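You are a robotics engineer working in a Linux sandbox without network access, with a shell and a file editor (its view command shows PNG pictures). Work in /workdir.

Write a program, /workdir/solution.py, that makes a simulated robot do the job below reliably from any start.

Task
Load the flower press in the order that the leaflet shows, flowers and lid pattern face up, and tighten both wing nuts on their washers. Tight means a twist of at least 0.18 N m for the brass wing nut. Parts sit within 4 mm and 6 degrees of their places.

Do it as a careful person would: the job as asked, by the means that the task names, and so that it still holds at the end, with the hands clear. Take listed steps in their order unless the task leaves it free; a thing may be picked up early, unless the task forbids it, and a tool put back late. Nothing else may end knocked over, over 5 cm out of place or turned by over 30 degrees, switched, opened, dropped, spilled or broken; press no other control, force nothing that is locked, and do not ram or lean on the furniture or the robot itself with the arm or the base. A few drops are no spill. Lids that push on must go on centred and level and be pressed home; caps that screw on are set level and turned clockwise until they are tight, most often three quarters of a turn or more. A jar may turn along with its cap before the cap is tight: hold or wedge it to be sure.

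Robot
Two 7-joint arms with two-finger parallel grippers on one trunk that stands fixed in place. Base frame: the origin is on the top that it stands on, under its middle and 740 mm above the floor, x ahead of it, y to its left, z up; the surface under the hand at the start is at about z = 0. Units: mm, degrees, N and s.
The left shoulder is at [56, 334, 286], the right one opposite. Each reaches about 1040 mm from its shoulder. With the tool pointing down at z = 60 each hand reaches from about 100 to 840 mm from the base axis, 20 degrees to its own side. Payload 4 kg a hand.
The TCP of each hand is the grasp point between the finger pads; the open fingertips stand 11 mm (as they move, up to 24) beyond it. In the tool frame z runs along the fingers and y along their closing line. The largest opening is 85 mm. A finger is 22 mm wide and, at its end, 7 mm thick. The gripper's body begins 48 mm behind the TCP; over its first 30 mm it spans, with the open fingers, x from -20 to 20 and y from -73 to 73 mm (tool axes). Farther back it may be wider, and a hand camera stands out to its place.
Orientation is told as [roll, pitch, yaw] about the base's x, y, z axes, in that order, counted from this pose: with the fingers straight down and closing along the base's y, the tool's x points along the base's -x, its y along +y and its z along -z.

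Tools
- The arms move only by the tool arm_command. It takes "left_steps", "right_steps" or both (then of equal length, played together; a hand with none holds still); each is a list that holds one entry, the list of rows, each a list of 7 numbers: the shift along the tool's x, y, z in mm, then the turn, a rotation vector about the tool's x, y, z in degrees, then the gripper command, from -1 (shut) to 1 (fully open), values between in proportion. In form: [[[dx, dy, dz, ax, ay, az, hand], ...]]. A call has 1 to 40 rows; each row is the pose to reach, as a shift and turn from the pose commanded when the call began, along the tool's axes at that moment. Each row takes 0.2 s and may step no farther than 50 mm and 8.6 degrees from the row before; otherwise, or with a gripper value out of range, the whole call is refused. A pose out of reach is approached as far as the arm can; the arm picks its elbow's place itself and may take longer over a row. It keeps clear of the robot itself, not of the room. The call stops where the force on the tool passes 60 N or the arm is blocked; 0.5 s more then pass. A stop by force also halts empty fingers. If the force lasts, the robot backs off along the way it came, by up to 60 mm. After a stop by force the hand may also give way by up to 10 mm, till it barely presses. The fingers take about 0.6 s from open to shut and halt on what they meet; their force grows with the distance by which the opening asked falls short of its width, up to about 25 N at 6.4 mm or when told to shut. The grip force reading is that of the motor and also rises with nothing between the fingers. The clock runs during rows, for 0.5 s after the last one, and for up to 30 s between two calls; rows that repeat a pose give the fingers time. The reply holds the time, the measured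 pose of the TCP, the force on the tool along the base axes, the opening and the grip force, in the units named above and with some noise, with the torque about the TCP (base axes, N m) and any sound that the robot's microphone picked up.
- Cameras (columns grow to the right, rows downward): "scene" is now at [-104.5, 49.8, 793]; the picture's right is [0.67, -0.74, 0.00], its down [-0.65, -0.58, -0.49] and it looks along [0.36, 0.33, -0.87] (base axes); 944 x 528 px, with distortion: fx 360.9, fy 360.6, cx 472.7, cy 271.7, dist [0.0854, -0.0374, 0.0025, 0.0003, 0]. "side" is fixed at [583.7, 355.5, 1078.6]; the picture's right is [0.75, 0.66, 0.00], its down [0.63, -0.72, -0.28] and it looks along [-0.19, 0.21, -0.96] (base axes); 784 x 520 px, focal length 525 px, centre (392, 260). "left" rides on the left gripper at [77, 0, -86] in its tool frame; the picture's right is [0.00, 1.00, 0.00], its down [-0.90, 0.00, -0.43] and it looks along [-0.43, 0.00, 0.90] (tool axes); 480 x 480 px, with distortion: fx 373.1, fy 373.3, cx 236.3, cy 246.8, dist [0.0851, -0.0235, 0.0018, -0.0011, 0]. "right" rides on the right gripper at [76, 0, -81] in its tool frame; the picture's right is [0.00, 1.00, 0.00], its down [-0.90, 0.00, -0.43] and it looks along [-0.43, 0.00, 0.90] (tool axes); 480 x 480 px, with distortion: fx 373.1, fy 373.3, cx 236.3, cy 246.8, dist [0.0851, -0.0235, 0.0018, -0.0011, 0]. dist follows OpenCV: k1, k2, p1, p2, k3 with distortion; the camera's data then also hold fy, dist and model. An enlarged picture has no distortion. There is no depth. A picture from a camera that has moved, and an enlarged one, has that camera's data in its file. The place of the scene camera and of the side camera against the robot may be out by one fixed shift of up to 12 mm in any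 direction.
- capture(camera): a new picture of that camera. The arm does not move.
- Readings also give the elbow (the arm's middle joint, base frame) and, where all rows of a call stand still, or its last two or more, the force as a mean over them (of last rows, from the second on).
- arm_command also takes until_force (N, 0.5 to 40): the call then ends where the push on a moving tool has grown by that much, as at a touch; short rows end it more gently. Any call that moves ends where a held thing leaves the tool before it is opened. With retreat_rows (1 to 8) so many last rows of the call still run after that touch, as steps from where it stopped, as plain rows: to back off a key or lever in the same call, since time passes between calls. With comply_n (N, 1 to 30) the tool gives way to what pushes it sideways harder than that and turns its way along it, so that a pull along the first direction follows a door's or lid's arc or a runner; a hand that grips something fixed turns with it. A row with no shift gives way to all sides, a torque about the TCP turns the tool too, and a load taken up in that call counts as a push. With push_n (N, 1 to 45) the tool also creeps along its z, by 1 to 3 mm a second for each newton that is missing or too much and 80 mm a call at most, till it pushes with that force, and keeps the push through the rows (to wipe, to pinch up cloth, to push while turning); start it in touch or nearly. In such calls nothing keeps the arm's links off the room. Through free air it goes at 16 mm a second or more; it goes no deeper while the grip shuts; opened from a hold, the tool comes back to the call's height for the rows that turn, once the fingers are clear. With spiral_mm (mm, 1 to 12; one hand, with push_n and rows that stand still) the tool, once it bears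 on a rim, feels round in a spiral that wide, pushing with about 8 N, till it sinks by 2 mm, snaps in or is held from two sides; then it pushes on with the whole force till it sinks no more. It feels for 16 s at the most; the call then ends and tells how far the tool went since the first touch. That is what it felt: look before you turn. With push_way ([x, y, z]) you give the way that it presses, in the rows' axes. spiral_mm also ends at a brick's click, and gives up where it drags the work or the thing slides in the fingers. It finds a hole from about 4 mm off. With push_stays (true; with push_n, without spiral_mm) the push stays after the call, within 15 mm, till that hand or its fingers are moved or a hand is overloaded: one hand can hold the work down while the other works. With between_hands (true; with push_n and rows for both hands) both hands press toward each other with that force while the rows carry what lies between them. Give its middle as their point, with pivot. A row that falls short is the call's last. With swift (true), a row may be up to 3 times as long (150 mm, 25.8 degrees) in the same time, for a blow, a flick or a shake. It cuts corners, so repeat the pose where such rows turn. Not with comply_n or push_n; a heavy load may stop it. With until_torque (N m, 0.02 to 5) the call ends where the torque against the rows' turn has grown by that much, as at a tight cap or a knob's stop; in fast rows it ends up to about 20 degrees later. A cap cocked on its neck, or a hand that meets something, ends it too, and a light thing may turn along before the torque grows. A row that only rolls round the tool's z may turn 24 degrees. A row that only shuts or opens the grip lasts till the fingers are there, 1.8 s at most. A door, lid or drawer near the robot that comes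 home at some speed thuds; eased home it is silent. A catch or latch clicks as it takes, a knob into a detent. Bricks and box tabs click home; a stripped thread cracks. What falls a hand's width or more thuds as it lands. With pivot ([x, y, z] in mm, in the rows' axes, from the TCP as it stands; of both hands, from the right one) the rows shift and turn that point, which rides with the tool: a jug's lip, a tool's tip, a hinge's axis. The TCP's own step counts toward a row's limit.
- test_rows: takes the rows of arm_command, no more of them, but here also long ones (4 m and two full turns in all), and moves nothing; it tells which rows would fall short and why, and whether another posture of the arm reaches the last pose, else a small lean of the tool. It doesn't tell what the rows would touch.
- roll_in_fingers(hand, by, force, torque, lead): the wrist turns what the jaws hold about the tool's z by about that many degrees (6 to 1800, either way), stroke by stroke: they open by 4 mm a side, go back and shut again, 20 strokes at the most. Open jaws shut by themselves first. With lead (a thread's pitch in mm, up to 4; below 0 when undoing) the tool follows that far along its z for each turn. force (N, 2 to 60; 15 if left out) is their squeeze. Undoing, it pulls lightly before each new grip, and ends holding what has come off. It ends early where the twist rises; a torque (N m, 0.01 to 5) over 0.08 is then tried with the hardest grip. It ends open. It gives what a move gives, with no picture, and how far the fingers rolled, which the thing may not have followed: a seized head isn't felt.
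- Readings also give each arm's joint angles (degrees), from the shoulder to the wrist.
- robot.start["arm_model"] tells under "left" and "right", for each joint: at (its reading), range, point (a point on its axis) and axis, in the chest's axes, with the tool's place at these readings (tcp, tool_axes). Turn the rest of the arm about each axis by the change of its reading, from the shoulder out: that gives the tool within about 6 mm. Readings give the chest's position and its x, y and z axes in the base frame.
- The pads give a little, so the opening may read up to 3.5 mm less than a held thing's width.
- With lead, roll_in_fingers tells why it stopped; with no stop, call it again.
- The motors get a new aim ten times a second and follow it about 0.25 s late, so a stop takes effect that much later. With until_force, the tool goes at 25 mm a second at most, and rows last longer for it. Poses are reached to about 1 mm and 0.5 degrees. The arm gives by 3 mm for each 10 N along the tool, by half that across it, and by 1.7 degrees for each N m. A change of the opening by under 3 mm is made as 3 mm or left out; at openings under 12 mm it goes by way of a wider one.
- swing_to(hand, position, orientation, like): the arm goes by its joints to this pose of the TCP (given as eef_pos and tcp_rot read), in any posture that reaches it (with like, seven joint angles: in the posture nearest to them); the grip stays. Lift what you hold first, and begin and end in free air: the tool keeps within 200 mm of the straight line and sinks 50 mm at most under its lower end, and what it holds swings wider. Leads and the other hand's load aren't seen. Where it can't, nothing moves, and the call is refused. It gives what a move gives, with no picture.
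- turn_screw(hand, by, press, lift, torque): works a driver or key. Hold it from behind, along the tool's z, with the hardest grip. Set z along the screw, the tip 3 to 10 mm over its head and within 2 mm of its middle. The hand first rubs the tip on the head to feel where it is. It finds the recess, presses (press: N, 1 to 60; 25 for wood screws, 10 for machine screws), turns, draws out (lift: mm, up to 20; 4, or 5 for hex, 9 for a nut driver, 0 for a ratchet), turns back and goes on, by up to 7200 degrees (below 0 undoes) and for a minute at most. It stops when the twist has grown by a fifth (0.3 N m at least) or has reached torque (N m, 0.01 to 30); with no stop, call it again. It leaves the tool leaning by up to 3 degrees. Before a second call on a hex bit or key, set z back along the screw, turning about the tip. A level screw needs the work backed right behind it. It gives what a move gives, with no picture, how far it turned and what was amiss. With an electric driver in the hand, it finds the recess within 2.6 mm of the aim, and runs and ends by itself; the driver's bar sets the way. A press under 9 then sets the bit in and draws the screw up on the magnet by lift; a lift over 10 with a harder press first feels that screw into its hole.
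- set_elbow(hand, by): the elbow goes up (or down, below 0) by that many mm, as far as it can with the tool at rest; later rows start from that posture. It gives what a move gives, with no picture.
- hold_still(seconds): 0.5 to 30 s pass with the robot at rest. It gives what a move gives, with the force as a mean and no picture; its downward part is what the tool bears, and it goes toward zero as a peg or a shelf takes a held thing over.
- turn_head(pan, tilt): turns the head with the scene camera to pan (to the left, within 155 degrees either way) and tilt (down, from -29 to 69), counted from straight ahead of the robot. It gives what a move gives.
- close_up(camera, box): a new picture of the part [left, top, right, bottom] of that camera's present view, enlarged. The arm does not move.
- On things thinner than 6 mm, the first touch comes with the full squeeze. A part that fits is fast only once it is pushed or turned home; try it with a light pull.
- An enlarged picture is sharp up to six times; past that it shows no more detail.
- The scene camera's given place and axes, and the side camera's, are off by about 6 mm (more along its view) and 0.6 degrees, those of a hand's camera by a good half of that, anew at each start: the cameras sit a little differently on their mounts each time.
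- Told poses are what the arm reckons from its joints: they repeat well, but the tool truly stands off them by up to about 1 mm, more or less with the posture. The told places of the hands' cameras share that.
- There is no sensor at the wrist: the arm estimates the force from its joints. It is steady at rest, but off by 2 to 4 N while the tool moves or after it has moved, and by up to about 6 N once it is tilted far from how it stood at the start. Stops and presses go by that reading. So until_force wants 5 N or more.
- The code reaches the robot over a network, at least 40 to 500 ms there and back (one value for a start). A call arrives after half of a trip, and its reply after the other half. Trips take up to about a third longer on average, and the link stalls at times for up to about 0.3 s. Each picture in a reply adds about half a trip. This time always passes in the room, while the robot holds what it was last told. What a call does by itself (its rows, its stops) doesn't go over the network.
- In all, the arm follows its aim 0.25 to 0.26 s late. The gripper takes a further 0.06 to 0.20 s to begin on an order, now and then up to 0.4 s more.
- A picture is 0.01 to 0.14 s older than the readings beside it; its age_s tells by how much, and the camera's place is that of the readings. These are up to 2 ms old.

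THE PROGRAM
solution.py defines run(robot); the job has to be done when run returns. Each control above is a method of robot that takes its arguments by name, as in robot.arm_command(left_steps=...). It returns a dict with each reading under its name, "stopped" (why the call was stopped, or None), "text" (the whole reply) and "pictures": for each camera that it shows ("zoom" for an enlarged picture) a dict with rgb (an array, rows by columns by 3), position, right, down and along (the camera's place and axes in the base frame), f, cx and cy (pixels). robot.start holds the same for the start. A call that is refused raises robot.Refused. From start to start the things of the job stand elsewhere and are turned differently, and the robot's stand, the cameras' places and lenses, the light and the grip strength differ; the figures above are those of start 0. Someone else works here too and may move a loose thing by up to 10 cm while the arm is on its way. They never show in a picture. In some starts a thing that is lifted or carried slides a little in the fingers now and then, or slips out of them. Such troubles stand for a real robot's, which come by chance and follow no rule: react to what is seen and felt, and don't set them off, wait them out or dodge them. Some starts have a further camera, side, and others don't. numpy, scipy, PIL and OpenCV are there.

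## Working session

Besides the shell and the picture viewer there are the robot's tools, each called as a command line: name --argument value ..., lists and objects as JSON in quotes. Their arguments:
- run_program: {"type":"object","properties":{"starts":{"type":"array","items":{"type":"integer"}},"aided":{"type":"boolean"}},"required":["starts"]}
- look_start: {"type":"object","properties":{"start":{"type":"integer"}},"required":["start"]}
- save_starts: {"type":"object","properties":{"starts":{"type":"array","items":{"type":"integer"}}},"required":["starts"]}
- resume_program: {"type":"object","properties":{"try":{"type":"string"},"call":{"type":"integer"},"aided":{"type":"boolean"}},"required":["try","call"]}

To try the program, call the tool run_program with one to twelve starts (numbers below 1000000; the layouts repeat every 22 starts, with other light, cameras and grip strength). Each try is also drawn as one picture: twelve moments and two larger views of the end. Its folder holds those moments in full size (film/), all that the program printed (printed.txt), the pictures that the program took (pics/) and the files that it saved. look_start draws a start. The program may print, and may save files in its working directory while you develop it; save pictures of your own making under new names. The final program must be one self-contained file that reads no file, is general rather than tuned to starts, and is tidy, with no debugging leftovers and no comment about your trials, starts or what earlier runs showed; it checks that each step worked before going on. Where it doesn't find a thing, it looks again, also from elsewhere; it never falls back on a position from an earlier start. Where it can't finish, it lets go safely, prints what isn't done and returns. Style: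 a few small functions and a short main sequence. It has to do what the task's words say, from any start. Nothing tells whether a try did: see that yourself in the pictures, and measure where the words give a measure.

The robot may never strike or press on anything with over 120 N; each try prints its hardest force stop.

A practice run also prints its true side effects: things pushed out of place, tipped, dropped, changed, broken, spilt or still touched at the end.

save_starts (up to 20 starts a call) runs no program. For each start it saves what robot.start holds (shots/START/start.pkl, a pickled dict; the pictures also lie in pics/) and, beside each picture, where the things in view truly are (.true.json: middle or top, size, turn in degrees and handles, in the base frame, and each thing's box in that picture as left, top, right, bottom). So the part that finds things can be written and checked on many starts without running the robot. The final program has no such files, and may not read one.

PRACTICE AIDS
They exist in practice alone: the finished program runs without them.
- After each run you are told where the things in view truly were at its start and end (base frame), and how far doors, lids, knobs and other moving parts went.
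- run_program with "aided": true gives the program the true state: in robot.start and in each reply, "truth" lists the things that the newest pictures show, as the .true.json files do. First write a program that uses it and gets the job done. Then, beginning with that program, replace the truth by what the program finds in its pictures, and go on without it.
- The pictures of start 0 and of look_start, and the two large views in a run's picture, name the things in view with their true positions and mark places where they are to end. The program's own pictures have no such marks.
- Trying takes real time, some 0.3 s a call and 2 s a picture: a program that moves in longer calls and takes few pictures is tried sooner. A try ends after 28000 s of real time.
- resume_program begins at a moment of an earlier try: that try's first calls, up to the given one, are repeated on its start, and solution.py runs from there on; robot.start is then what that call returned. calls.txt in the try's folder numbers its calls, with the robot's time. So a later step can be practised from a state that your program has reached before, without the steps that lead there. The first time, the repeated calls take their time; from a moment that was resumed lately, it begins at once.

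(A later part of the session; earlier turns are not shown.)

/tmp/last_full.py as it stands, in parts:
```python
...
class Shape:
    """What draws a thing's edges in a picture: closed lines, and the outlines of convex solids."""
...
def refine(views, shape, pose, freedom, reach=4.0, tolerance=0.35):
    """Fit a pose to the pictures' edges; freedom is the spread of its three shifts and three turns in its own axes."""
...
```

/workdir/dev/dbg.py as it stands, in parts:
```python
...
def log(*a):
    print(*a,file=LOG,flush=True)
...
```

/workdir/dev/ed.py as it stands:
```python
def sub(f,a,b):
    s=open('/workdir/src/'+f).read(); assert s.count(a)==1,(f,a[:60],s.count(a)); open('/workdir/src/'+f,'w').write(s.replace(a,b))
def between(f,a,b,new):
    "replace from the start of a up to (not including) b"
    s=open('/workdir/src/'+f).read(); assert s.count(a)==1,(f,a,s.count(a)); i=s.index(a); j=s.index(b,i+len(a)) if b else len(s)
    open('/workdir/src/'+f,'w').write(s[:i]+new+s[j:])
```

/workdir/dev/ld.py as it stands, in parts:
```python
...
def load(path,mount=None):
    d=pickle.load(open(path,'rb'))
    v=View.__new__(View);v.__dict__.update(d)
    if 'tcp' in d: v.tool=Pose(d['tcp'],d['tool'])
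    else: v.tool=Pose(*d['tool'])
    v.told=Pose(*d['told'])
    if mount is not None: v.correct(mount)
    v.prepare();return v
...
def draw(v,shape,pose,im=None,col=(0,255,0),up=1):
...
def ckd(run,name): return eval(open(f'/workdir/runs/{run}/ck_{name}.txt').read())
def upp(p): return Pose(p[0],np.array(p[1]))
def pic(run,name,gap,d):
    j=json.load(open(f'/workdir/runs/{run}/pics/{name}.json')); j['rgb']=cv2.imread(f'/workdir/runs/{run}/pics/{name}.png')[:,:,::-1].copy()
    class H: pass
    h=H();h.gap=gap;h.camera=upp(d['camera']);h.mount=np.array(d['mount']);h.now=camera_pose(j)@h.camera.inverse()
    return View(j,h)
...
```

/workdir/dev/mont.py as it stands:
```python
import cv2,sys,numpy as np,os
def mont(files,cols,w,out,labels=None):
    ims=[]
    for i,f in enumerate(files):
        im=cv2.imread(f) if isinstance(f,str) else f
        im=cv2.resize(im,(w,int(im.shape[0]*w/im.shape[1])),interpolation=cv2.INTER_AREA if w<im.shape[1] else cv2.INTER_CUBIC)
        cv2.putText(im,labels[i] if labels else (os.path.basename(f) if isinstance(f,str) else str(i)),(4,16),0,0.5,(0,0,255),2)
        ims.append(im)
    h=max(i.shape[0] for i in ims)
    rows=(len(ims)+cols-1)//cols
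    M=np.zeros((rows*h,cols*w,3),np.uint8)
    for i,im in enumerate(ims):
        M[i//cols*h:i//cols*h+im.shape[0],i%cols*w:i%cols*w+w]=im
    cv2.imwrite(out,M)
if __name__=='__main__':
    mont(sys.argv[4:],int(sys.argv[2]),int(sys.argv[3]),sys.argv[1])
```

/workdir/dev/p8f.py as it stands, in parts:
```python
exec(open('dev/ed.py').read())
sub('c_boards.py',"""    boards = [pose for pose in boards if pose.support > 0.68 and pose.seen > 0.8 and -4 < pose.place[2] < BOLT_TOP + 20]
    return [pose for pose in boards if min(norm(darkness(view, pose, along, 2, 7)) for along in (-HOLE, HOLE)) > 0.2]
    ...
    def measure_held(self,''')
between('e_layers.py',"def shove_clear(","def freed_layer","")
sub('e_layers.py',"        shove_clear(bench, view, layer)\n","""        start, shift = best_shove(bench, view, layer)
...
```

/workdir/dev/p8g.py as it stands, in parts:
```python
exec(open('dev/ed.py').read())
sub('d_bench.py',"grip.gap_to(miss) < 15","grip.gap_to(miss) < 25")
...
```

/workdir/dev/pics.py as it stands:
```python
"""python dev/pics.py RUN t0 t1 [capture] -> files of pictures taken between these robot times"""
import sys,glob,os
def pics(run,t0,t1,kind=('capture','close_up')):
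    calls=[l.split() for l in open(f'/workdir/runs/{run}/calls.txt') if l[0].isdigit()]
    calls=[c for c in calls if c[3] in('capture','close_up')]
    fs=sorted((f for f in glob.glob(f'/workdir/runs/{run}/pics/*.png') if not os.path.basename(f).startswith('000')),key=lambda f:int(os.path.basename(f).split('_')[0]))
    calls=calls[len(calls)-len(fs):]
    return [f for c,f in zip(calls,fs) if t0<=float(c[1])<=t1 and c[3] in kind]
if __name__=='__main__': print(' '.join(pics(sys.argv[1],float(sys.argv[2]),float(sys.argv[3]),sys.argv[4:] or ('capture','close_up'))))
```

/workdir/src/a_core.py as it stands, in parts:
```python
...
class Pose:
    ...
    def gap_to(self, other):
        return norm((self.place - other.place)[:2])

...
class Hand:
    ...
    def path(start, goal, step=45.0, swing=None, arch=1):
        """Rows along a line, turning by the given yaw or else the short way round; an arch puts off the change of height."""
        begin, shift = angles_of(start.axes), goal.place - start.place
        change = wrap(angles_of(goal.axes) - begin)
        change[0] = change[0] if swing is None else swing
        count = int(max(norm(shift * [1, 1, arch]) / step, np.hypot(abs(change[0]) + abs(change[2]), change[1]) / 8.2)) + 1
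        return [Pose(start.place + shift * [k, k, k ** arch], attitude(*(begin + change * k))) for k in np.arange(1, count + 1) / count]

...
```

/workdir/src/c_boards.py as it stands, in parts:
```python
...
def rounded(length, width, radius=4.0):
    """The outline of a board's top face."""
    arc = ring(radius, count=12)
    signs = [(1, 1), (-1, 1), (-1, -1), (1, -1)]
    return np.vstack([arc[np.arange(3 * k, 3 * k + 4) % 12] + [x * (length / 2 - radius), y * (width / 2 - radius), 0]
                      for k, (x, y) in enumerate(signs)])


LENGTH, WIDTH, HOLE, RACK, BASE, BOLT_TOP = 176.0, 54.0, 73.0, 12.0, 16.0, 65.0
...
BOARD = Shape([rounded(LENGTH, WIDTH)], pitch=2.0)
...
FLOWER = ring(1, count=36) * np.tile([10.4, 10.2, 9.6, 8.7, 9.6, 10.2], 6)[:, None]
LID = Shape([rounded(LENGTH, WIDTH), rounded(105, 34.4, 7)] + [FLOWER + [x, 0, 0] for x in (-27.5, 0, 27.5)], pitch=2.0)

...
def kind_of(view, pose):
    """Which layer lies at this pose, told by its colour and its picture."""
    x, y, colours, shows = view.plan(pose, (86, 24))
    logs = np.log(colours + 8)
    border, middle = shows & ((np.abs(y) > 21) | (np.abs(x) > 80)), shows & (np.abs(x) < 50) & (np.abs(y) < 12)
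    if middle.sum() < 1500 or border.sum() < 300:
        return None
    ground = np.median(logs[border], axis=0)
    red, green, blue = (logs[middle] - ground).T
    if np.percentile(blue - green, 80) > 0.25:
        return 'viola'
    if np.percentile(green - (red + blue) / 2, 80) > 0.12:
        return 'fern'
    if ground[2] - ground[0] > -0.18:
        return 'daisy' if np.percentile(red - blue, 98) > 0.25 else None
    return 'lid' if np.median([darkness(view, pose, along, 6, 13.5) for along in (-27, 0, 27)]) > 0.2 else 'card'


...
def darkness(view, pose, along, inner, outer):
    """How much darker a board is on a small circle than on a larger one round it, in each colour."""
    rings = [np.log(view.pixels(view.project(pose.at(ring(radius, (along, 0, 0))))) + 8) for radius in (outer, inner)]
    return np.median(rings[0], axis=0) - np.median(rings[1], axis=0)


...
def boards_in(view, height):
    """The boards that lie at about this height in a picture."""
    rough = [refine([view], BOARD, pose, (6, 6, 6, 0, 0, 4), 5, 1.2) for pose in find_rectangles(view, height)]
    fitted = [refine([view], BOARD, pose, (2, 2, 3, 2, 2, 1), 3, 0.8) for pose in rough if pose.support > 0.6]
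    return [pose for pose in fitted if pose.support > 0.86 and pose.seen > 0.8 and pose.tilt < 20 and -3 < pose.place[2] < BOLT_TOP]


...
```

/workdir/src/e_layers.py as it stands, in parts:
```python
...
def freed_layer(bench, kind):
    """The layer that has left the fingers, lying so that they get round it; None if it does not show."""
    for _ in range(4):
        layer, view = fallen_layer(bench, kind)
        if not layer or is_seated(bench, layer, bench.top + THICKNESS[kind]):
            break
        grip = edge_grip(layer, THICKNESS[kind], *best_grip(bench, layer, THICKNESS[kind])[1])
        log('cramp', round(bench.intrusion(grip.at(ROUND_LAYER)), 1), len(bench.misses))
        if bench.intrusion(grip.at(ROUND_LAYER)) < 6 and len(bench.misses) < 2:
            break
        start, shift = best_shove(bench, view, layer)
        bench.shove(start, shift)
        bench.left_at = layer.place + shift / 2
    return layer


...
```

View /workdir/view/a.png

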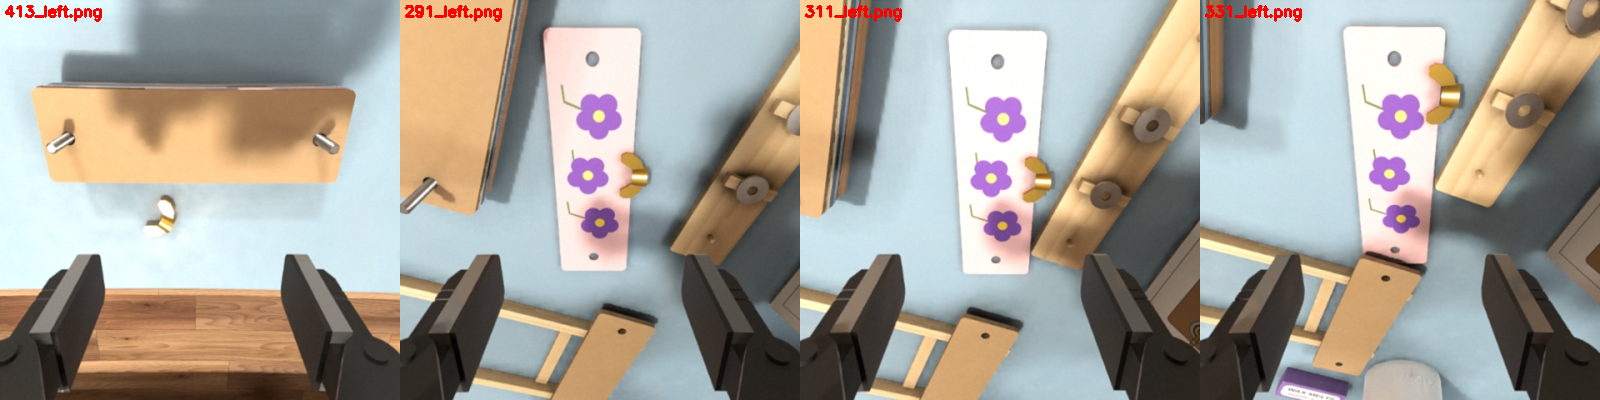

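```bash
cd /workdir; cat > dev/t61.py <<'E'
exec(open('dev/ld.py').read())
from pics import pics
import multiprocessing as mp
PRINT=Shape(LID.lines[1:],pitch=2.0)
def job(a):
    run,f=a; d=ckd(run,'left14'); name=os.path.basename(f)[:-4]
    v=pic(run,name,68,d); out=[]
    bs=boards_in(v,16)
    bs+=[b for b in boards_in(v,44) if all(b.gap_to(o)>10 for o in bs)]
    for b in bs:
        k=kind_of(v,b)
        if k in('card','lid'):
            s=refine([v],PRINT,b,(1,1,0,0,0,0.5),2,0.8).support
            dk=np.median([darkness(v,b,al,6,13.5) for al in(-27,0,27)])
            out.append((run,name,k,round(s,2),round(dk,2),round(norm(v.eye-b.place)),b.place.round().tolist(),_pl2(b)))
    return out
def _pl2(p): return [p.place.tolist(),p.axes.tolist()]
jobs=[]
for run in ['040_start2','040_start9','040_start1','040_start12','039_start7','039_start19','039_start20','040_start11','039_start81','039_start0']:
    fs=pics(run,48,900,('capture',)); jobs+=[(run,f) for f in fs[::3][:36]]
with mp.Pool(2) as p: R=sum(p.map(job,jobs),[])
pickle.dump(R,open('dev/kinds.pkl','wb'))
for k in('card','lid'):
    S=np.array([r[3] for r in R if r[2]==k]); print(k,len(S),np.percentile(S,[0,1,5,50,95,99,100]))
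for r in R:
    if r[2]=='card' and r[3]>0.5 or r[2]=='lid' and r[3]<0.75: print(r[:7])
E
time python dev/t61.py
```

```text
card 85 [0.   0.   0.   0.06 0.4  0.45 0.48]
lid 89 [0.28 0.41 0.59 0.83 1.   1.   1.  ]
('040_start2', '432_left', 'lid', np.float64(0.28), np.float32(0.22), 186, [418.0, 580.0, 43.0])
('040_start9', '372_right', 'lid', np.float64(0.72), np.float32(0.51), 441, [585.0, -572.0, 53.0])
('040_start9', '422_right', 'lid', np.float64(0.7), np.float32(0.46), 451, [586.0, -571.0, 54.0])
('040_start9', '498_right', 'lid', np.float64(0.72), np.float32(0.5), 375, [586.0, -572.0, 53.0])
('040_start1', '037_left', 'lid', np.float64(0.69), np.float32(0.57), 448, [646.0, 407.0, 23.0])
('040_start1', '541_left', 'lid', np.float64(0.71), np.float32(0.47), 424, [446.0, 618.0, 53.0])
('040_start12', '298_left', 'lid', np.float64(0.74), np.float32(0.56), 493, [636.0, 410.0, 22.0])
('039_start7', '549_left', 'lid', np.float64(0.45), np.float32(0.28), 233, [437.0, 573.0, 16.0])
('039_start7', '570_left', 'lid', np.float64(0.66), np.float32(0.51), 453, [422.0, 595.0, 53.0])
('039_start19', '397_left', 'lid', np.float64(0.69), np.float32(0.53), 376, [582.0, 422.0, 23.0])
('039_start19', '460_left', 'lid', np.float64(0.69), np.float32(0.52), 377, [422.0, 491.0, 56.0])
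('039_start19', '535_left', 'lid', np.float64(0.65), np.float32(0.45), 447, [422.0, 489.0, 53.0])
('039_start19', '553_left', 'lid', np.float64(0.64), np.float32(0.51), 413, [420.0, 490.0, 57.0])
('039_start20', '256_left', 'lid', np.float64(0.43), np.float32(0.65), 520, [636.0, 367.0, 22.0])
('039_start20', '576_left', 'lid', np.float64(0.74), np.float32(0.48), 398, [432.0, 542.0, 54.0])
('039_start20', '616_left', 'lid', np.float64(0.74), np.float32(0.48), 432, [432.0, 543.0, 54.0])
('039_start81', '109_right', 'lid', np.float64(0.66), np.float32(0.57), 452, [460.0, -794.0, 23.0])
('039_start81', '387_right', 'lid', np.float64(0.69), np.float32(0.5), 367, [609.0, -616.0, 53.0])
('039_start81', '425_right', 'lid', np.float64(0.67), np.float32(0.49), 409, [611.0, -615.0, 53.0])
('039_start81', '485_right', 'lid', np.float64(0.66), np.float32(0.52), 421, [612.0, -615.0, 52.0])
('039_start81', '507_right', 'lid', np.float64(0.69), np.float32(0.48), 377, [611.0, -615.0, 54.0])
('039_start81', '566_right', 'lid', np.float64(0.66), np.float32(0.52), 420, [612.0, -615.0, 52.0])
('039_start81', '583_right', 'lid', np.float64(0.71), np.float32(0.47), 377, [612.0, -615.0, 54.0])
('039_start0', '206_left', 'lid', np.float64(0.68), np.float32(0.52), 507, [660.0, 402.0, 23.0])
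('039_start0', '341_left', 'lid', np.float64(0.51), np.float32(0.53), 367, [423.0, 600.0, 54.0])
('039_start0', '439_left', 'lid', np.float64(0.55), np.float32(0.56), 463, [423.0, 600.0, 55.0])
('039_start0', '486_left', 'lid', np.float64(0.69), np.float32(0.55), 463, [423.0, 599.0, 54.0])
real	2m53.130s
user	5m17.224s
sys	0m5.773s
```

```bash
cd /workdir; python - <<'E'
import pickle,numpy as np
R=pickle.load(open('dev/kinds.pkl','rb'))
for k in('card','lid'):
    A=np.array([(r[3],r[4],r[3]+r[4]) for r in R if r[2]==k]); print(k,np.percentile(A,[0,2,5,50,95,98,100],axis=0).T.round(2))
print([r[:6] for r in R if r[2]=='lid' and r[4]<0.42])
E
python dev/mont.py view/a.png 2 300 runs/039_start7/pics/549_left.png runs/039_start20/pics/256_left.png
```

```text
card [[ 0.    0.    0.    0.06  0.4   0.44  0.48]
 [-0.04 -0.02 -0.01  0.    0.04  0.14  0.2 ]
 [ 0.    0.    0.    0.07  0.44  0.57  0.6 ]]
lid [[0.28 0.45 0.59 0.83 1.   1.   1.  ]
 [0.22 0.36 0.41 0.51 0.56 0.57 0.65]
 [0.5  0.97 1.1  1.31 1.55 1.56 1.56]]
[('040_start2', '432_left', 'lid', np.float64(0.28), np.float32(0.22), 186), ('040_start12', '543_left', 'lid', np.float64(0.78), np.float32(0.39), 421), ('039_start7', '549_left', 'lid', np.float64(0.45), np.float32(0.28), 233), ('039_start7', '650_left', 'lid', np.float64(0.91), np.float32(0.4), 183), ('039_start19', '611_left', 'lid', np.float64(0.98), np.float32(0.41), 187)]
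```

View /workdir/view/a.png

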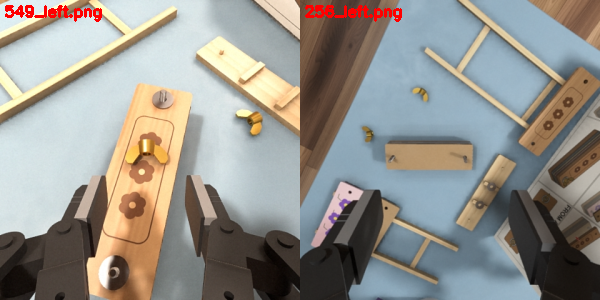

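```bash
cd /workdir; python - <<'E'
exec(open('dev/ed.py').read())
sub('c_boards.py',"LID = Shape([rounded(LENGTH, WIDTH), rounded(105, 34.4, 7)] + [FLOWER + [x, 0, 0] for x in (-27.5, 0, 27.5)], pitch=2.0)",
"PATTERN = Shape([rounded(105, 34.4, 7)] + [FLOWER + [x, 0, 0] for x in (-27.5, 0, 27.5)], pitch=2.0)\nLID = Shape(BOARD.lines + PATTERN.lines, pitch=2.0)")
sub('c_boards.py',"    return 'lid' if np.median([darkness(view, pose, along, 6, 13.5) for along in (-27, 0, 27)]) > 0.2 else 'card'",
"    ink = np.median([darkness(view, pose, along, 6, 13.5) for along in (-27, 0, 27)])\n    return 'lid' if ink + refine([view], PATTERN, pose, (1, 1, 0, 0, 0, 0.5), 2, 0.8).support > 0.8 else 'card'")
sub('e_layers.py',"len(bench.misses) < 2:","len(bench.misses) < 3:")
E
c(){ sed 's/ypr//g; s/  */ /g; s/np.float64//g' | cut -c1-${1:-170}; }; sed -n 296,350p runs/040_start2/log.txt | c 150
```

```text
972s gripped [452.3 388.1 35.8] [-90.3 -0. 0.4] err [0.07 0.1 0.4 ] gap 19.9 F [-0.2 -1.9 -1.1] T [ 0.57 -0.02 -0.02] q [ -5 36 6 116 -8 27 -74] 
held [0.42 0.47 0.68] [ 0.18 -0.73 0.06] 0.98 0.61 19.9 0 0
INJECT 1 [460.1, 426.6, 112.8]
TROUBLE the part has slipped out of the fingers 978.6 injected: the held thing left the tool
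top [419. 581.63 52.63] [0.57 0. 0. ] s1.00/1.00
WASHER ON? [1.67 1.51 6.54] 0.33
deck [427.17 387.87 8. ] [-0.42 0. 0. ] s0.97/1.00
part? [474.61 387.61 8. ] [474.57 386.75 11.46] [-0.93 3.96 -7.68] s0.77/1.00
deck [426.91 387.49 8. ] [-0.38 0. 0. ] s1.00/1.00
part? [474.57 387.18 8. ] [474.82 386.36 8. ] [0. 0. 0.] s1.00/1.00
washer [474.46 386.71 8. ] [0. 0. 0.] s0.97/1.00 grip -9 150 32 on deck [47.55 -0.47 0. ]
1008s at grip [472.2 387.8 33.5] [149.5 32. 0. ] err [-0.51 -0.1 0.52] gap 31.9 F [-1.8 0.8 1.6] T [-0.04 -0.2 0.2 ] q [ -28 40 0 134 -112 29 169] 
TROUBLE the part has slipped out of the fingers 1012.0 stopped in row 1 (left hand): the held thing left the tool; the commanded pose is now the measu
top [419.43 581.87 52.63] [0.64 0. 0. ] s0.93/1.00
WASHER ON? [3.92 1.68 0. ] 0.17
deck [431.45 391.72 8. ] [-0.5 0. 0. ] s1.00/1.00
part? [446.73 581.52 52.6 ] [446.54 581.06 52.6 ] [0. 0. 0.] s0.26/1.00
part? [420.37 580.61 52.6 ] [419.5 579.17 56. ] [ 1.15 0.77 -5.49] s0.33/0.71
part? [474.65 384.65 8. ] [474.5 385.07 8. ] [0. 0. 0.] s0.99/1.00
deck [431.15 391.55 8. ] [-0.54 0. 0. ] s0.99/1.00
part? [474.5 385.07 8. ] [474.26 385.14 8. ] [0. 0. 0.] s0.89/1.00
washer [474.48 385.49 8. ] [0. 0. 0.] s1.00/1.00 grip -22 -165 32 on deck [43.39 -5.65 0. ]
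1050s at grip [472.3 384.8 33.6] [-165.4 32.1 0.1] err [-0.43 0.13 0.58] gap 31.2 F [-1. -2.4 0.4] T [ 0.68 -0.03 0.26] q [ -49 77 -78 142 122 83 -113
1054s gripped [472.5 384.3 35.6] [-165.6 32.4 0.1] err [-0.23 -0.37 2.58] gap 14.4 F [-3.3 -2.6 5.9] T [ 0.47 -0.04 0.18] q [ -49 77 -78 142 123 83 -1
TROUBLE the fingers closed on nothing 1053.6 None
top [418.99 581.9 52.63] [0.56 0. 0. ] s1.00/1.00
WASHER ON? [0.96 1.91 6.85] 0.32
deck [434.88 387.19 8. ] [0.12 0. 0. ] s0.97/1.00
deck [434.88 387.19 8. ] [0.12 0. 0. ] s0.97/1.00
part? [477.22 383.08 8. ] [477.44 382.76 8. ] [0. 0. 0.] s0.96/1.00
deck [434.87 387.41 8. ] [0.06 0. 0. ] s1.00/1.00
deck [434.88 387.41 8. ] [0.06 0. 0. ] s1.00/1.00
part? [477.44 382.76 8. ] [477.46 383. 8. ] [0. 0. 0.] s0.94/1.00
washer [476.41 383.45 8. ] [0. 0. 0.] s0.99/1.00 grip -23 150 32 on deck [41.53 -4.01 0. ]
1092s at grip [474.4 384.9 33.5] [149.8 31.9 -0.5] err [-0.03 0.59 0.84] gap 32.5 F [-5. -0.2 4. ] T [ 0.18 -0.4 0.4 ] q [ -28 40 -2 134 -116 28 171] 
1096s gripped [475. 384.4 34.4] [149.7 32.2 -0.4] err [0.57 0.09 1.74] gap 19.2 F [-3.4 -0.9 5.9] T [ 0.09 -0.26 0.28] q [ -28 40 -2 134 -116 28 171] 
held [ 1.7 -0.31 -0.3 ] [-0.48 1.59 2.09] 0.99 0.64 18.8 0 0
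TROUBLE the part has slipped out of the fingers 1099.8 stopped in row 5 (left hand): the held thing left the tool; the commanded pose is now the measu
top [418.81 581.5 52.63] [0.58 0. 0. ] s0.90/1.00
WASHER ON? [4.07 1.11 0. ] 0.18
deck [438.18 392.25 8. ] [0.14 0. 0. ] s0.99/1.00
part? [446.74 581.06 52.6 ] [446.56 581.49 52.6 ] [0. 0. 0.] s0.27/1.00
part? [419.47 581.06 52.6 ] [419.12 581.19 52.6 ] [0. 0. 0.] s0.30/1.00
part? [392.2 581.06 52.6 ] [391.6 580.95 52.6 ] [0. 0. 0.] s0.24/1.00
part? [463.1 591.96 52.6 ] [461.76 589.73 56.13] [ -0.68 1.69 -26.9 ] s0.37/1.00
part? [464.92 574.69 52.6 ] [461.28 567.06 59.48] [ 2.17 -2.54 -40.95] s0.34/1.00
deck [438.26 392.09 8. ] [0.13 0. 0. ] s0.98/1.00
part? [446.95 581.7 52.6 ] [446.65 581.17 52.6 ] [0. 0. 0.] s0.28/1.00
part? [420.23 580.78 52.6 ] [419.32 580.99 52.6 ] [0. 0. 0.] s0.30/1.00
part? [392.59 580.78 52.6 ] [391.92 580.75 52.6 ] [0. 0. 0.] s0.27/1.00
part? [375.09 589.99 52.6 ] [378.17 587.54 56.69] [ 2.82 -8.92 -10.81] s0.32/1.00
part? [439.46 643.46 0. ] [440.55 643.46 5.96] [-18.72 -42.26 34.75] s0.44/1.00
part? [288.88 754.84 0. ] [288.79 753.22 3.74] [ 1.73 -13.85 -15.46] s0.39/1.00
part? [391.92 580.32 52.6 ] [390.85 580.62 52.6 ] [0. 0. 0.] s0.22/1.00
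part? [418.64 581.24 52.6 ] [418.14 580.83 52.6 ] [0. 0. 0.] s0.24/1.00
```

```bash
cd /workdir; cat > dev/slips.py <<'E'
import re,glob,sys
tot={}
for f in sorted(glob.glob('runs/02[7]_start*/log.txt')+glob.glob('runs/03[2-9]_start*/log.txt')+glob.glob('runs/04*_start*/log.txt')+glob.glob('runs/0[5-9]*_start*/log.txt')):
    if f[5:8]<(sys.argv[1] if len(sys.argv)>1 else '0'): continue
    L=open(f).read().split('\n'); g=None; out=[]; n=0
    for i,l in enumerate(L):
        m=re.match(r'(\d+)s gripped .* gap (\S+) F',l)
        if m: g=(int(m[1]),float(m[2])); n+=1; since=i
        if l.startswith('TROUBLE') and 'slipped' in l and 'injected' not in l:
            t=float(re.search(r'fingers (\d+\.\d)',l)[1]); r=re.search(r'row (\d+)',l)
            out.append(f"w{g[1]:.0f}+{t-g[0]:.0f}s/r{r[1] if r else '-'}/{L[i-1].split()[0][:5]}" if g else '?')
    if out: print(f.split('/')[1],n,'grips:',' '.join(out))
E
python dev/slips.py
```

```text
033_start12 10 grips: w54+4s/r8/held w54+4s/r7/held
033_start13 5 grips: w0+1s/r4/184s
033_start9 7 grips: w54+8s/r9/bolts
034_start12 13 grips: w54+2s/r4/54s
034_start13 15 grips: w0+2s/r4/217s w0+1s/r4/480s
034_start19 14 grips: w0+1s/r3/207s
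034_start9 18 grips: w54+10s/r13/bolts w53+11s/r12/bolts w54+4s/r4/held
036_start14 9 grips: w54+20s/r3/held w54+34s/r6/bolts w54+33s/r13/bolts
036_start21 20 grips: w54+5s/r9/held w34+3s/r4/998s w34+3s/r6/1073s
036_start38 19 grips: w54+5s/r15/held w30+1s/r4/226s w54+3s/r5/held
037_start13 14 grips: w20+48s/r1/529s w20+183s/r1/663s
037_start6 17 grips: w20+24s/r4/tip w5+5s/r6/held w19+111s/r1/1168s
039_start19 30 grips: w54+1s/r4/282s w19+16s/r3/tip
039_start20 26 grips: w19+1s/r3/865s
039_start6 3 grips: w54+35s/r1/187s
040_start11 22 grips: w19+1s/r2/575s w20+49s/r1/707s
040_start12 18 grips: w54+9s/r8/bolts
040_start2 17 grips: w54+6s/r15/held w54+6s/r15/held w20+40s/r1/1008s w19+4s/r5/held
040_start3 15 grips: w20+38s/r1/646s
040_start9 23 grips: w54+6s/r18/held w54+10s/r5/bolts w54+7s/r10/bolts w19+1s/r2/643s w19+40s/r1/679s w34+3s/r7/1171s
```

```bash
cd /workdir; c(){ sed 's/ypr//g; s/  */ /g; s/np.float64//g; s/ s0.00.0.00//' | cut -c1-${1:-170}; }; n=$(grep -n DONE runs/040_start4/log.txt | tail -2 | head -1 | cut -d: -f1); sed -n "$n,\$p" runs/040_start4/log.txt | head -75 | c 120
```

```text
DONE load layer 5 (card) 396.0
layer viola [194.88 660.35 16.16] [ 0.02 -0.48 0.15] s0.94/1.00 viola (-12, 180, 0)
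410s at grip [199.3 660.7 30.5] [180. -11.9 0.2] err [ 0.15 -0.47 -1.61] gap 67.7 F [-1.4 0.4 0. ] T [ 0.05 -0.18 -0.01]
412s gripped [199.2 660.5 31.4] [180. -11.9 0.2] err [ 0.05 -0.67 -0.71] gap 54.1 F [-1.2 -1. -1. ] T [ 0.19 -0.13 -0.05
held [-0.9 0.16 -0.53] [-0.03 -0.12 0.18] 1.0 0.78 54.1 0 0
bolts [412.54 487.01 0.24] [176.33 0. 0. ] [(0.81), (0.89)] 146.03
held [ 0.05 -0.06 0.12] [ 0.01 -0.02 -0.04] 0.99 0.78 54.1 0 0
428s entered [417.4 486.9 74.5] [176.4 -11.7 0.1] err [-0.34 -0.58 0.61] gap 54.1 F [-1. 0.6 -2.4] T [-0.03 -0.14 0.05] 
held [ 0. 0.01 -0.03] [-0.01 -0.03 0.03] 0.95 0.78 54.1 0 0
through [ 0.21 -0.11 58.55] [-179.97 -0.57 -0. ]
tip [ 0.64 -0.2 0. ] 0.83
431s down [418.2 487. 58.7] [175.8 -11.9 0.6] err [ 0.16 -0.38 0.99] gap 54.1 F [-1.9 -0.8 -0.9] T [ 0.17 -0.37 -0.01] q
bolts [412.43 487.18 0.42] [176.39 0. 0. ] [(0.92), (0.86)] 146.16
ON? viola viola False
DONE load layer 6 (viola) 436.0
 board lid [635.13 419.9 25.46] [ 5.28 0.84 -0.54] s0.98/1.00 0.36 True
 board viola [414.98 484.89 45.79] [175.84 2.57 2.41] s0.99/1.00 0.63 True
 board card [527.67 461.28 33.09] [68.08 5.29 8.21] s0.87/0.93 0.43 True
 board viola [414.98 484.89 45.79] [175.84 2.57 2.42] s0.99/1.00 0.63 True
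 board lid [635.13 419.9 25.46] [ 5.28 0.84 -0.53] s0.98/1.00 0.36 True
 board card [527.67 461.28 33.1 ] [68.08 5.3 8.23] s0.86/0.93 0.43 True
layer card [526.73 461.92 30.43] [68.24 3.68 9.18] s0.88/1.00 card (-24, 0, -20)
458s at grip [519.6 435.3 49.4] [ 64.4 -20.2 10. ] err [ 0.4 -1.46 2.43] gap 68.3 F [ 1.3 -3.1 2.6] T [0.31 0.39 0.13] q
459s gripped [520.1 435.7 48.9] [ 64.2 -20.3 9.4] err [ 0.9 -1.06 1.93] gap 0.0 F [ 1. -0.3 0. ] T [0.16 0.2 0.03] q [ -
TROUBLE the fingers closed on nothing 459.2 None
fallen [-110.03 10.66 31.05] [-108.08 6.13 12.37] 1
cramp 3.6 1
layer card [521.19 471.66 29.53] [68.46 4.09 12.8 ] s0.87/1.00 card (-18, 180, 40)
484s at grip [542.1 513.9 40.4] [-106.9 -21.4 -14. ] err [ 0.22 -1.1 -0.46] gap 68.3 F [-0.4 -1.8 -0.7] T [ 0.25 -0.08 -
486s gripped [542.3 514. 41.4] [-106.9 -21.4 -14. ] err [ 0.42 -1. 0.54] gap 54.1 F [ 0.1 -1.2 -1.7] T [ 0.11 0.03 -0.04
held [-0.98 -0.24 -0.23] [-0.3 0.24 0.46] 0.88 0.74 54.1 -1 -7
bolts [412.25 489.36 1.22] [174.87 0. 0. ] [0.0, (0.25)] 146.69
top [433.34 474.7 42.51] [176.99 0. 0. ] s0.29/0.73
TROUBLE the press is not where it was 491.6 None
bolts [413.01 486.22 -1.04] [176.78 0. 0. ] [0.0, (0.26)] 144.75
top [393.46 470.69 26.44] [175.9 0. 0. ] s0.38/1.00
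 board card [513.63 470.37 29.02] [68.42 0.28 -1.5 ] s0.86/1.00 0.25 False
 board card [513.62 470.37 29.03] [68.42 0.28 -1.49] s0.86/1.00 0.25 False
 board lid [634.16 422.32 23.1 ] [ 5.13 0.35 -0.28] s1.00/0.90 0.49 True
 board card [517.48 472.52 17.4 ] [68.01 1.15 -9.64] s0.89/1.00 0.43 False
 board lid [634.16 422.33 23.11] [ 5.13 0.36 -0.27] s1.00/0.90 0.49 True
 board card [517.47 472.52 17.47] [68.01 1.09 -9.69] s0.89/1.00 0.43 False
 board lid [635.36 422.99 26.63] [ 5.51 -1.74 -0.6 ] s0.98/1.00 0.49 True
 board lid [635.36 422.99 26.63] [ 5.51 -1.74 -0.6 ] s0.98/1.00 0.48 True
fallen [-106.44 8.31 15.79] [-108.44 1.22 -11.31] 2
cramp -0.2 1
layer card [517.61 472.59 16.45] [ 68.08 1.25 -11.54] s0.95/1.00 card (-6, 180, 40)
575s at grip [530.8 513. 28.9] [-113.2 -7.2 11.6] err [ 0.5 -1.4 -0.15] gap 66.6 F [ 0.4 -1. -0.3] T [ 0.21 -0.08 0.09] 
577s gripped [530.7 513.2 29.3] [-113.2 -7.2 11.6] err [ 0.4 -1.2 0.25] gap 54.1 F [ 0.5 -1. -0.4] T [ 0.21 -0.06 0.09] 
held [ 1.33 0.16 -0.28] [0.06 0.56 1.17] 0.85 0.54 54.1 1 7
bolts [412.95 486.16 -0.91] [176.86 0. 0. ] [0.0, (0.25)] 144.87
top [403.39 459.44 17.37] [168.32 0. 0. ] s0.44/0.67
TROUBLE the press is not where it was 582.0 None
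bolts [413.15 486.06 -1.4 ] [176.81 0. 0. ] [0.0, (0.26)] 144.45
top [414.7 473.52 37.08] [177.13 0. 0. ] s0.36/1.00
 board lid [634.28 422.21 22.69] [ 5.22 0.14 -0.43] s1.00/0.90 0.5 True
 board card [517.72 472.54 17.23] [68.18 1.27 -9.75] s0.88/1.00 0.46 False
 board lid [634.28 422.22 22.71] [ 5.22 0.16 -0.43] s1.00/0.90 0.5 True
 board card [517.72 472.55 17.31] [68.19 1.22 -9.79] s0.88/1.00 0.46 False
 board lid [635.33 423.2 25.51] [ 5.52 -1.62 -0.52] s0.98/1.00 0.5 True
 board lid [635.33 423.2 25.52] [ 5.52 -1.63 -0.52] s0.98/1.00 0.5 True
fallen [-106.58 8.22 15.95] [-108.2 1.2 -11.57] 2
cramp -0.2 1
layer card [517.72 472.72 16.64] [ 68.3 1.32 -11.69] s0.98/1.00 card (-6, 180, 40)
665s at grip [530.7 513. 30.3] [-113. -7.2 11.9] err [ 0.27 -1.44 0.22] gap 66.6 F [ 0.3 -0.3 -0.7] T [ 0.12 -0.17 0.16]
667s gripped [530.6 513. 30.4] [-113. -7.2 11.9] err [ 0.17 -1.44 0.32] gap 54.1 F [ 0.3 -0.5 -0.7] T [ 0.14 -0.19 0.17]
held [-0.65 -0.18 -0.41] [0.06 0.41 0.94] 0.9 0.55 54.1 0 0
bolts [413.31 485.96 -1.82] [176.79 0. 0. ] [0.0, (0.25)] 144.1
top [402.84 459.51 16.48] [168.24 0. 0. ] s0.43/0.71
TROUBLE the press is not where it was 671.4 None
bolts [413.03 486.16 -1.09] [176.81 0. 0. ] [0.0, (0.25)] 144.71
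top [402.18 462.62 10.45] [176.51 0. 0. ] s0.34/1.00
 board lid [634.1 422.25 22.57] [ 5.2 0.21 -0.49] s1.00/0.90 0.46 True
 board card [517.83 473.05 17.15] [68.23 1.45 -9.81] s0.88/1.00 0.49 False
 board lid [634.1 422.26 22.59] [ 5.19 0.22 -0.49] s1.00/0.90 0.46 True
```

```bash
cd /workdir; c(){ sed 's/ypr//g; s/  */ /g; s/np.float64//g; s/ s0.00.0.00//' | cut -c1-${1:-170}; }; grep -n "INJECT\|TROUBLE\|DONE\|fallen\|shove\|^layer" runs/040_start4/log.txt | head -32 | c 120;  P="python dev/pics.py 040_start4";  python dev/mont.py view/a.png 4 375 $($P 436 449 capture | cut -d' ' -f1) $($P 459 474 capture| cut -d' ' -f1) $($P 488 493 capture| cut -d' ' -f1) $($P 500 520 capture | cut -d' ' -f1)
```

```text
28:DONE find the press 40.6
29:layer card [611.88 670.23 17.12] [ 4.99 -0.63 -0.13] s0.96/1.00 card (0, 180, 0)
42:DONE load layer 1 (card) 88.6
43:layer daisy [195.58 494.2 15.98] [ 0.05 -0.54 0.02] s0.97/1.00 daisy (-18, 180, 0)
48:INJECT 7 [417.5, 479.7, 121.0]
49:TROUBLE the part has slipped out of the fingers 115.8 injected: the held thing left the tool
50:fallen [-2.05 15.22 24.43] [-133.53 -1.09 0.12] 1
52:layer daisy [413.91 471.94 23.87] [43.04 -0.57 -0.26] s0.98/1.00 daisy (0, 180, 0)
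65:DONE load layer 2 (daisy) 164.2
66:layer card [195.16 577.17 17.11] [ 0.05 -0.62 0.07] s0.97/1.00 card (-12, 180, 0)
79:DONE load layer 3 (card) 204.8
87:layer fern [619.05 587.74 16.19] [ 4.96 -0.64 0.01] s0.94/1.00 fern (0, 180, 0)
91:INJECT 6 [494.6, 509.6, 132.3]
92:TROUBLE the part has slipped out of the fingers 235.5 injected: the held thing left the tool
93:fallen [-123.95 -51.4 26.82] [-135.96 9.91 1. ] 1
95:layer fern [539.22 531.44 25.35] [40.66 7.95 1.43] s0.98/1.00 fern (0, 180, 0)
108:DONE load layer 4 (fern) 282.8
109:layer card [626.53 505.18 16.96] [ 5. -0.83 -0.35] s0.95/1.00 card (0, 180, 0)
113:INJECT 7 [476.0, 471.6, 135.8]
114:TROUBLE the part has slipped out of the fingers 305.4 injected: the held thing left the tool
115:layer card [199.75 411.43 17.88] [ 0.04 0.58 -0.17] s0.88/1.00 card (-24, 180, 0)
117:TROUBLE the card layer is not where it was 332.2 None
118:layer card [196.16 411.28 16.97] [ 0.05 -0.52 -0.17] s0.96/1.00 card (-24, 180, 0)
131:DONE load layer 5 (card) 396.0
132:layer viola [194.88 660.35 16.16] [ 0.02 -0.48 0.15] s0.94/1.00 viola (-12, 180, 0)
145:DONE load layer 6 (viola) 436.0
152:layer card [526.73 461.92 30.43] [68.24 3.68 9.18] s0.88/1.00 card (-24, 0, -20)
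155:TROUBLE the fingers closed on nothing 459.2 None
156:fallen [-110.03 10.66 31.05] [-108.08 6.13 12.37] 1
158:layer card [521.19 471.66 29.53] [68.46 4.09 12.8 ] s0.87/1.00 card (-18, 180, 40)
164:TROUBLE the press is not where it was 491.6 None
175:fallen [-106.44 8.31 15.79] [-108.44 1.22 -11.31] 2
```

View /workdir/view/a.png

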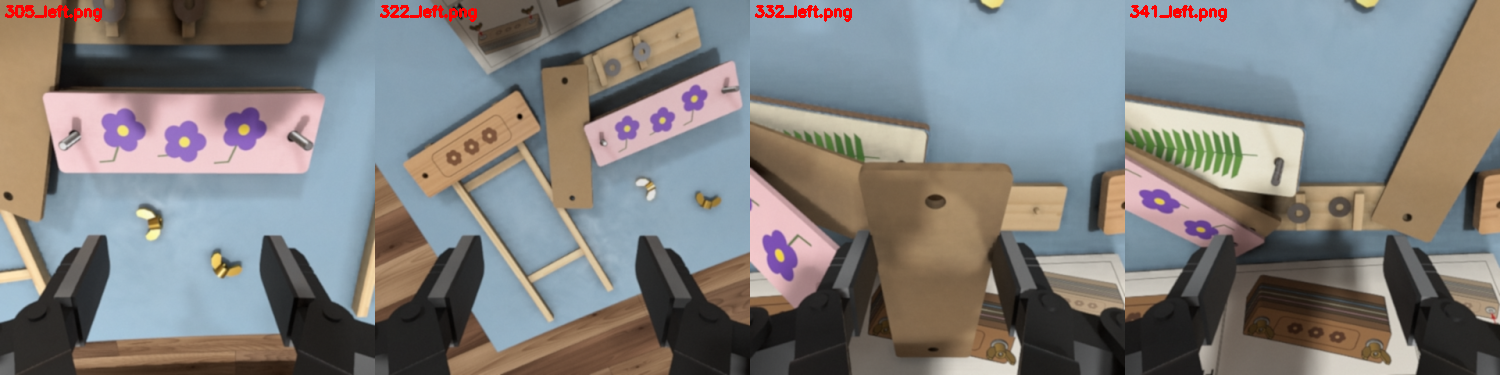

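```bash
cd /workdir; c(){ sed 's/ypr//g; s/  */ /g; s/np.float64//g; s/ s0.00.0.00//' | cut -c1-${1:-170}; }; n=$(grep -n DONE runs/040_start10/log.txt | tail -1 | cut -d: -f1); sed -n "$n,\$p" runs/040_start10/log.txt | grep -v " board\|^held" | head -52 | c 125
```

```text
DONE load layer 6 (viola) 474.1
layer card [397.48 432.6 8.87] [165.87 0.73 6.62] s0.99/1.00 card (0, 180, 0)
545s touched [400.4 440. 41.4] [-14.1 -1.2 -5. ] err [0. 0. 0.] gap 71.6 F [1.6 0. 2.9] T [ 0.12 0.28 -0.05] q [ -35 36 -18 1
TROUBLE the fingers met something beside the part 545.0 stopped in row 5 (left hand): the force on the tool changed by as muc
layer card [395.44 433.66 8.37] [165.87 1.53 6.34] s0.85/1.00 card (-30, 0, -20)
580s touched [434.7 430. 42.4] [162.8 -28.4 6.3] err [0. 0. 0.] gap 71.6 F [ 1.2 -0.6 3. ] T [0.21 0.21 0.06] q [-16 52 -11 8
TROUBLE the fingers met something beside the part 580.2 stopped in row 4 (left hand): the force on the tool changed by as muc
layer card [397.31 432.82 8.71] [165.84 0.64 6.68] s0.99/1.00 card (6, 180, 40)
620s touched [364.1 446.1 39.2] [-14.7 5. -6.3] err [0. 0. 0.] gap 71.6 F [ 1.4 -0.3 2.4] T [0.06 0.25 0.08] q [ -16 35 9 122
TROUBLE the fingers met something beside the part 620.2 stopped in row 5 (left hand): the force on the tool changed by as muc
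layer card [396.98 432.38 8.92] [165.86 0.79 6.57] s0.99/0.68 card (0, 180, -60)
TROUBLE the card layer is not where it was 645.1 None
layer card [397.27 432.52 9.06] [165.87 0.8 6.44] s0.99/0.67 card (0, 180, -60)
TROUBLE the card layer is not where it was 706.2 None
layer card [396.98 432.48 8.84] [165.86 0.83 6.88] s1.00/0.67 card (0, 180, -60)
TROUBLE the card layer is not where it was 767.0 None
layer card [397.11 432.14 8.85] [165.87 0.96 6.49] s0.99/0.67 card (0, 180, -60)
TROUBLE the card layer is not where it was 791.7 None
layer card [397.15 432.65 8.79] [165.9 0.92 6.59] s0.99/0.67 card (0, 180, -60)
TROUBLE the card layer is not where it was 853.6 None
layer card [396.93 432.41 9.02] [165.88 0.94 6.42] s1.00/0.68 card (0, 180, -60)
TROUBLE the card layer is not where it was 877.7 None
```

```bash
cd /workdir; c(){ sed 's/ypr//g; s/  */ /g; s/np.float64//g; s/ s0.00.0.00//' | cut -c1-${1:-170}; }; grep -n "INJECT\|TROUBLE\|DONE\|fallen\|shove\|^layer" runs/040_start10/log.txt | head -24 | c 120; ls runs/040_start10/*.pkl runs/040_start4/*.pkl | cut -d/ -f2,3 | tr '\n' ' '; python - <<'E'
exec(open('dev/ld.py').read())
ims=[]
for f in sorted(glob.glob('runs/040_start10/*fallen.pkl'))[-3:]+sorted(glob.glob('runs/040_start4/*fallen.pkl'))[2:5]:
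    v=load(f); im=draw(v,BOARD,None)
    for b in v.boards: im=draw(v,BOARD,upp(b),im)
    ims.append(im)
mont(ims,3,480,'view/a.png')
E
```

```text
25:DONE find the press 48.2
26:layer card [642.73 505.05 16.43] [ 4.26 -0.1 -0.01] s0.99/1.00 card (0, 180, 0)
39:DONE load layer 1 (card) 104.2
40:layer daisy [187.28 503.63 15.74] [ 2.24 -0.38 2.97] s0.41/1.00 daisy (-18, 180, 0)
43:TROUBLE the daisy layer is not where it was 112.8 None
44:layer daisy [187.6 508.84 15.53] [ 6.25 -0.05 0.34] s1.00/1.00 daisy (-18, 180, 0)
57:DONE load layer 2 (daisy) 156.6
58:layer card [630.85 670.78 16.76] [ 4.23 -0.1 0.03] s1.00/1.00 card (0, 180, 0)
63:INJECT 9 [415.4, 494.3, 112.8]
64:TROUBLE the part has slipped out of the fingers 187.3 injected: the held thing left the tool
65:layer card [178.05 591.18 16.46] [6.3 0.01 0.54] s0.98/1.00 card (12, 0, 0)
78:DONE load layer 3 (card) 266.8
79:layer fern [636.72 588. 15.62] [ 4.24 -0.18 0. ] s1.00/1.00 fern (0, 180, 0)
92:DONE load layer 4 (fern) 312.7
93:layer card [196.04 426.38 16.65] [ 6.26 -0.06 0.22] s1.00/1.00 card (-24, 180, 0)
98:INJECT 8 [422.8, 489.0, 118.4]
99:TROUBLE the part has slipped out of the fingers 343.4 injected: the held thing left the tool
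100:fallen [ 0.31 13.27 35.62] [-142.13 -0.63 0.3 ] 3
102:layer card [413.84 482.22 35.82] [28.35 -0.23 -0.14] s0.92/1.00 card (0, 180, 0)
115:DONE load layer 5 (card) 402.1
116:layer viola [169.91 668.51 13.54] [10.32 -1.27 6.01] s0.34/1.00 viola (6, 0, 0)
121:TROUBLE the viola layer is not where it was 416.9 None
122:layer viola [169.38 673.57 15.41] [ 6.28 0.1 -0.2 ] s1.00/1.00 viola (6, 0, 0)
135:DONE load layer 6 (viola) 474.1
040_start10/v001_layerbad.pkl 040_start10/v002_fallen.pkl 040_start10/v003_fallen.pkl 040_start10/v004_fallen.pkl 040_start10/v005_fallen.pkl 040_start10/v006_layerbad.pkl 040_start10/v007_layerbad.pkl 040_start10/v008_layerbad.pkl 040_start10/v009_layerbad.pkl 040_start10/v010_layerbad.pkl 040_start10/v011_layerbad.pkl 040_start10/v012_layerbad.pkl 040_start4/v001_fallen.pkl 040_start4/v002_fallen.pkl 040_start4/v003_fallen.pkl 040_start4/v004_fallen.pkl 040_start4/v005_fallen.pkl 040_start4/v006_layerbad.pkl 040_start4/v007_fallen.pkl 040_start4/v008_fallen.pkl 040_start4/v009_fallen.pkl 040_start4/v010_heldbad.pkl 040_start4/v011_fallen.pkl 040_start4/v012_tipbad.pkl 040_start4/v013_tipbad.pkl 040_start4/v014_tipbad.pkl 040_start4/v015_tipbad.pkl 040_start4/v016_fallen.pkl 040_start4/v017_tipbad.pkl 040_start4/v018_tipbad.pkl 040_start4/v019_tipbad.pkl 040_start4/v020_tipbad.pkl 040_start4/v021_fallen.pkl 040_start4/v022_tipbad.pkl 040_start4/v023_tipbad.pkl 040_start4/v024_tipbad.pkl 040_start4/v025_tipbad.pkl 040_start4/v026_fallen.pkl 040_start4/v027_tipbad.pkl 040_start4/v028_tipbad.pkl 040_start4/v029_tipbad.pkl 040_start4/v030_tipbad.pkl 040_start4/v031_fallen.pkl 040_start4/v032_tipbad.pkl 040_start4/v033_tipbad.pkl 040_start4/v034_tipbad.pkl 040_start4/v035_tipbad.pkl 040_start4/v036_fallen.pkl 040_start4/v037_tipbad.pkl 040_start4/v038_tipbad.pkl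 040_start4/v039_tipbad.pkl 040_start4/v040_tipbad.pkl 040_start4/v041_fallen.pkl 040_start4/v042_tipbad.pkl 040_start4/v043_tipbad.pkl 040_start4/v044_tipbad.pkl 040_start4/v045_tipbad.pkl 040_start4/v046_fallen.pkl 040_start4/v047_tipbad.pkl 040_start4/v048_tipbad.pkl 040_start4/v049_tipbad.pkl 040_start4/v050_tipbad.pkl 
```

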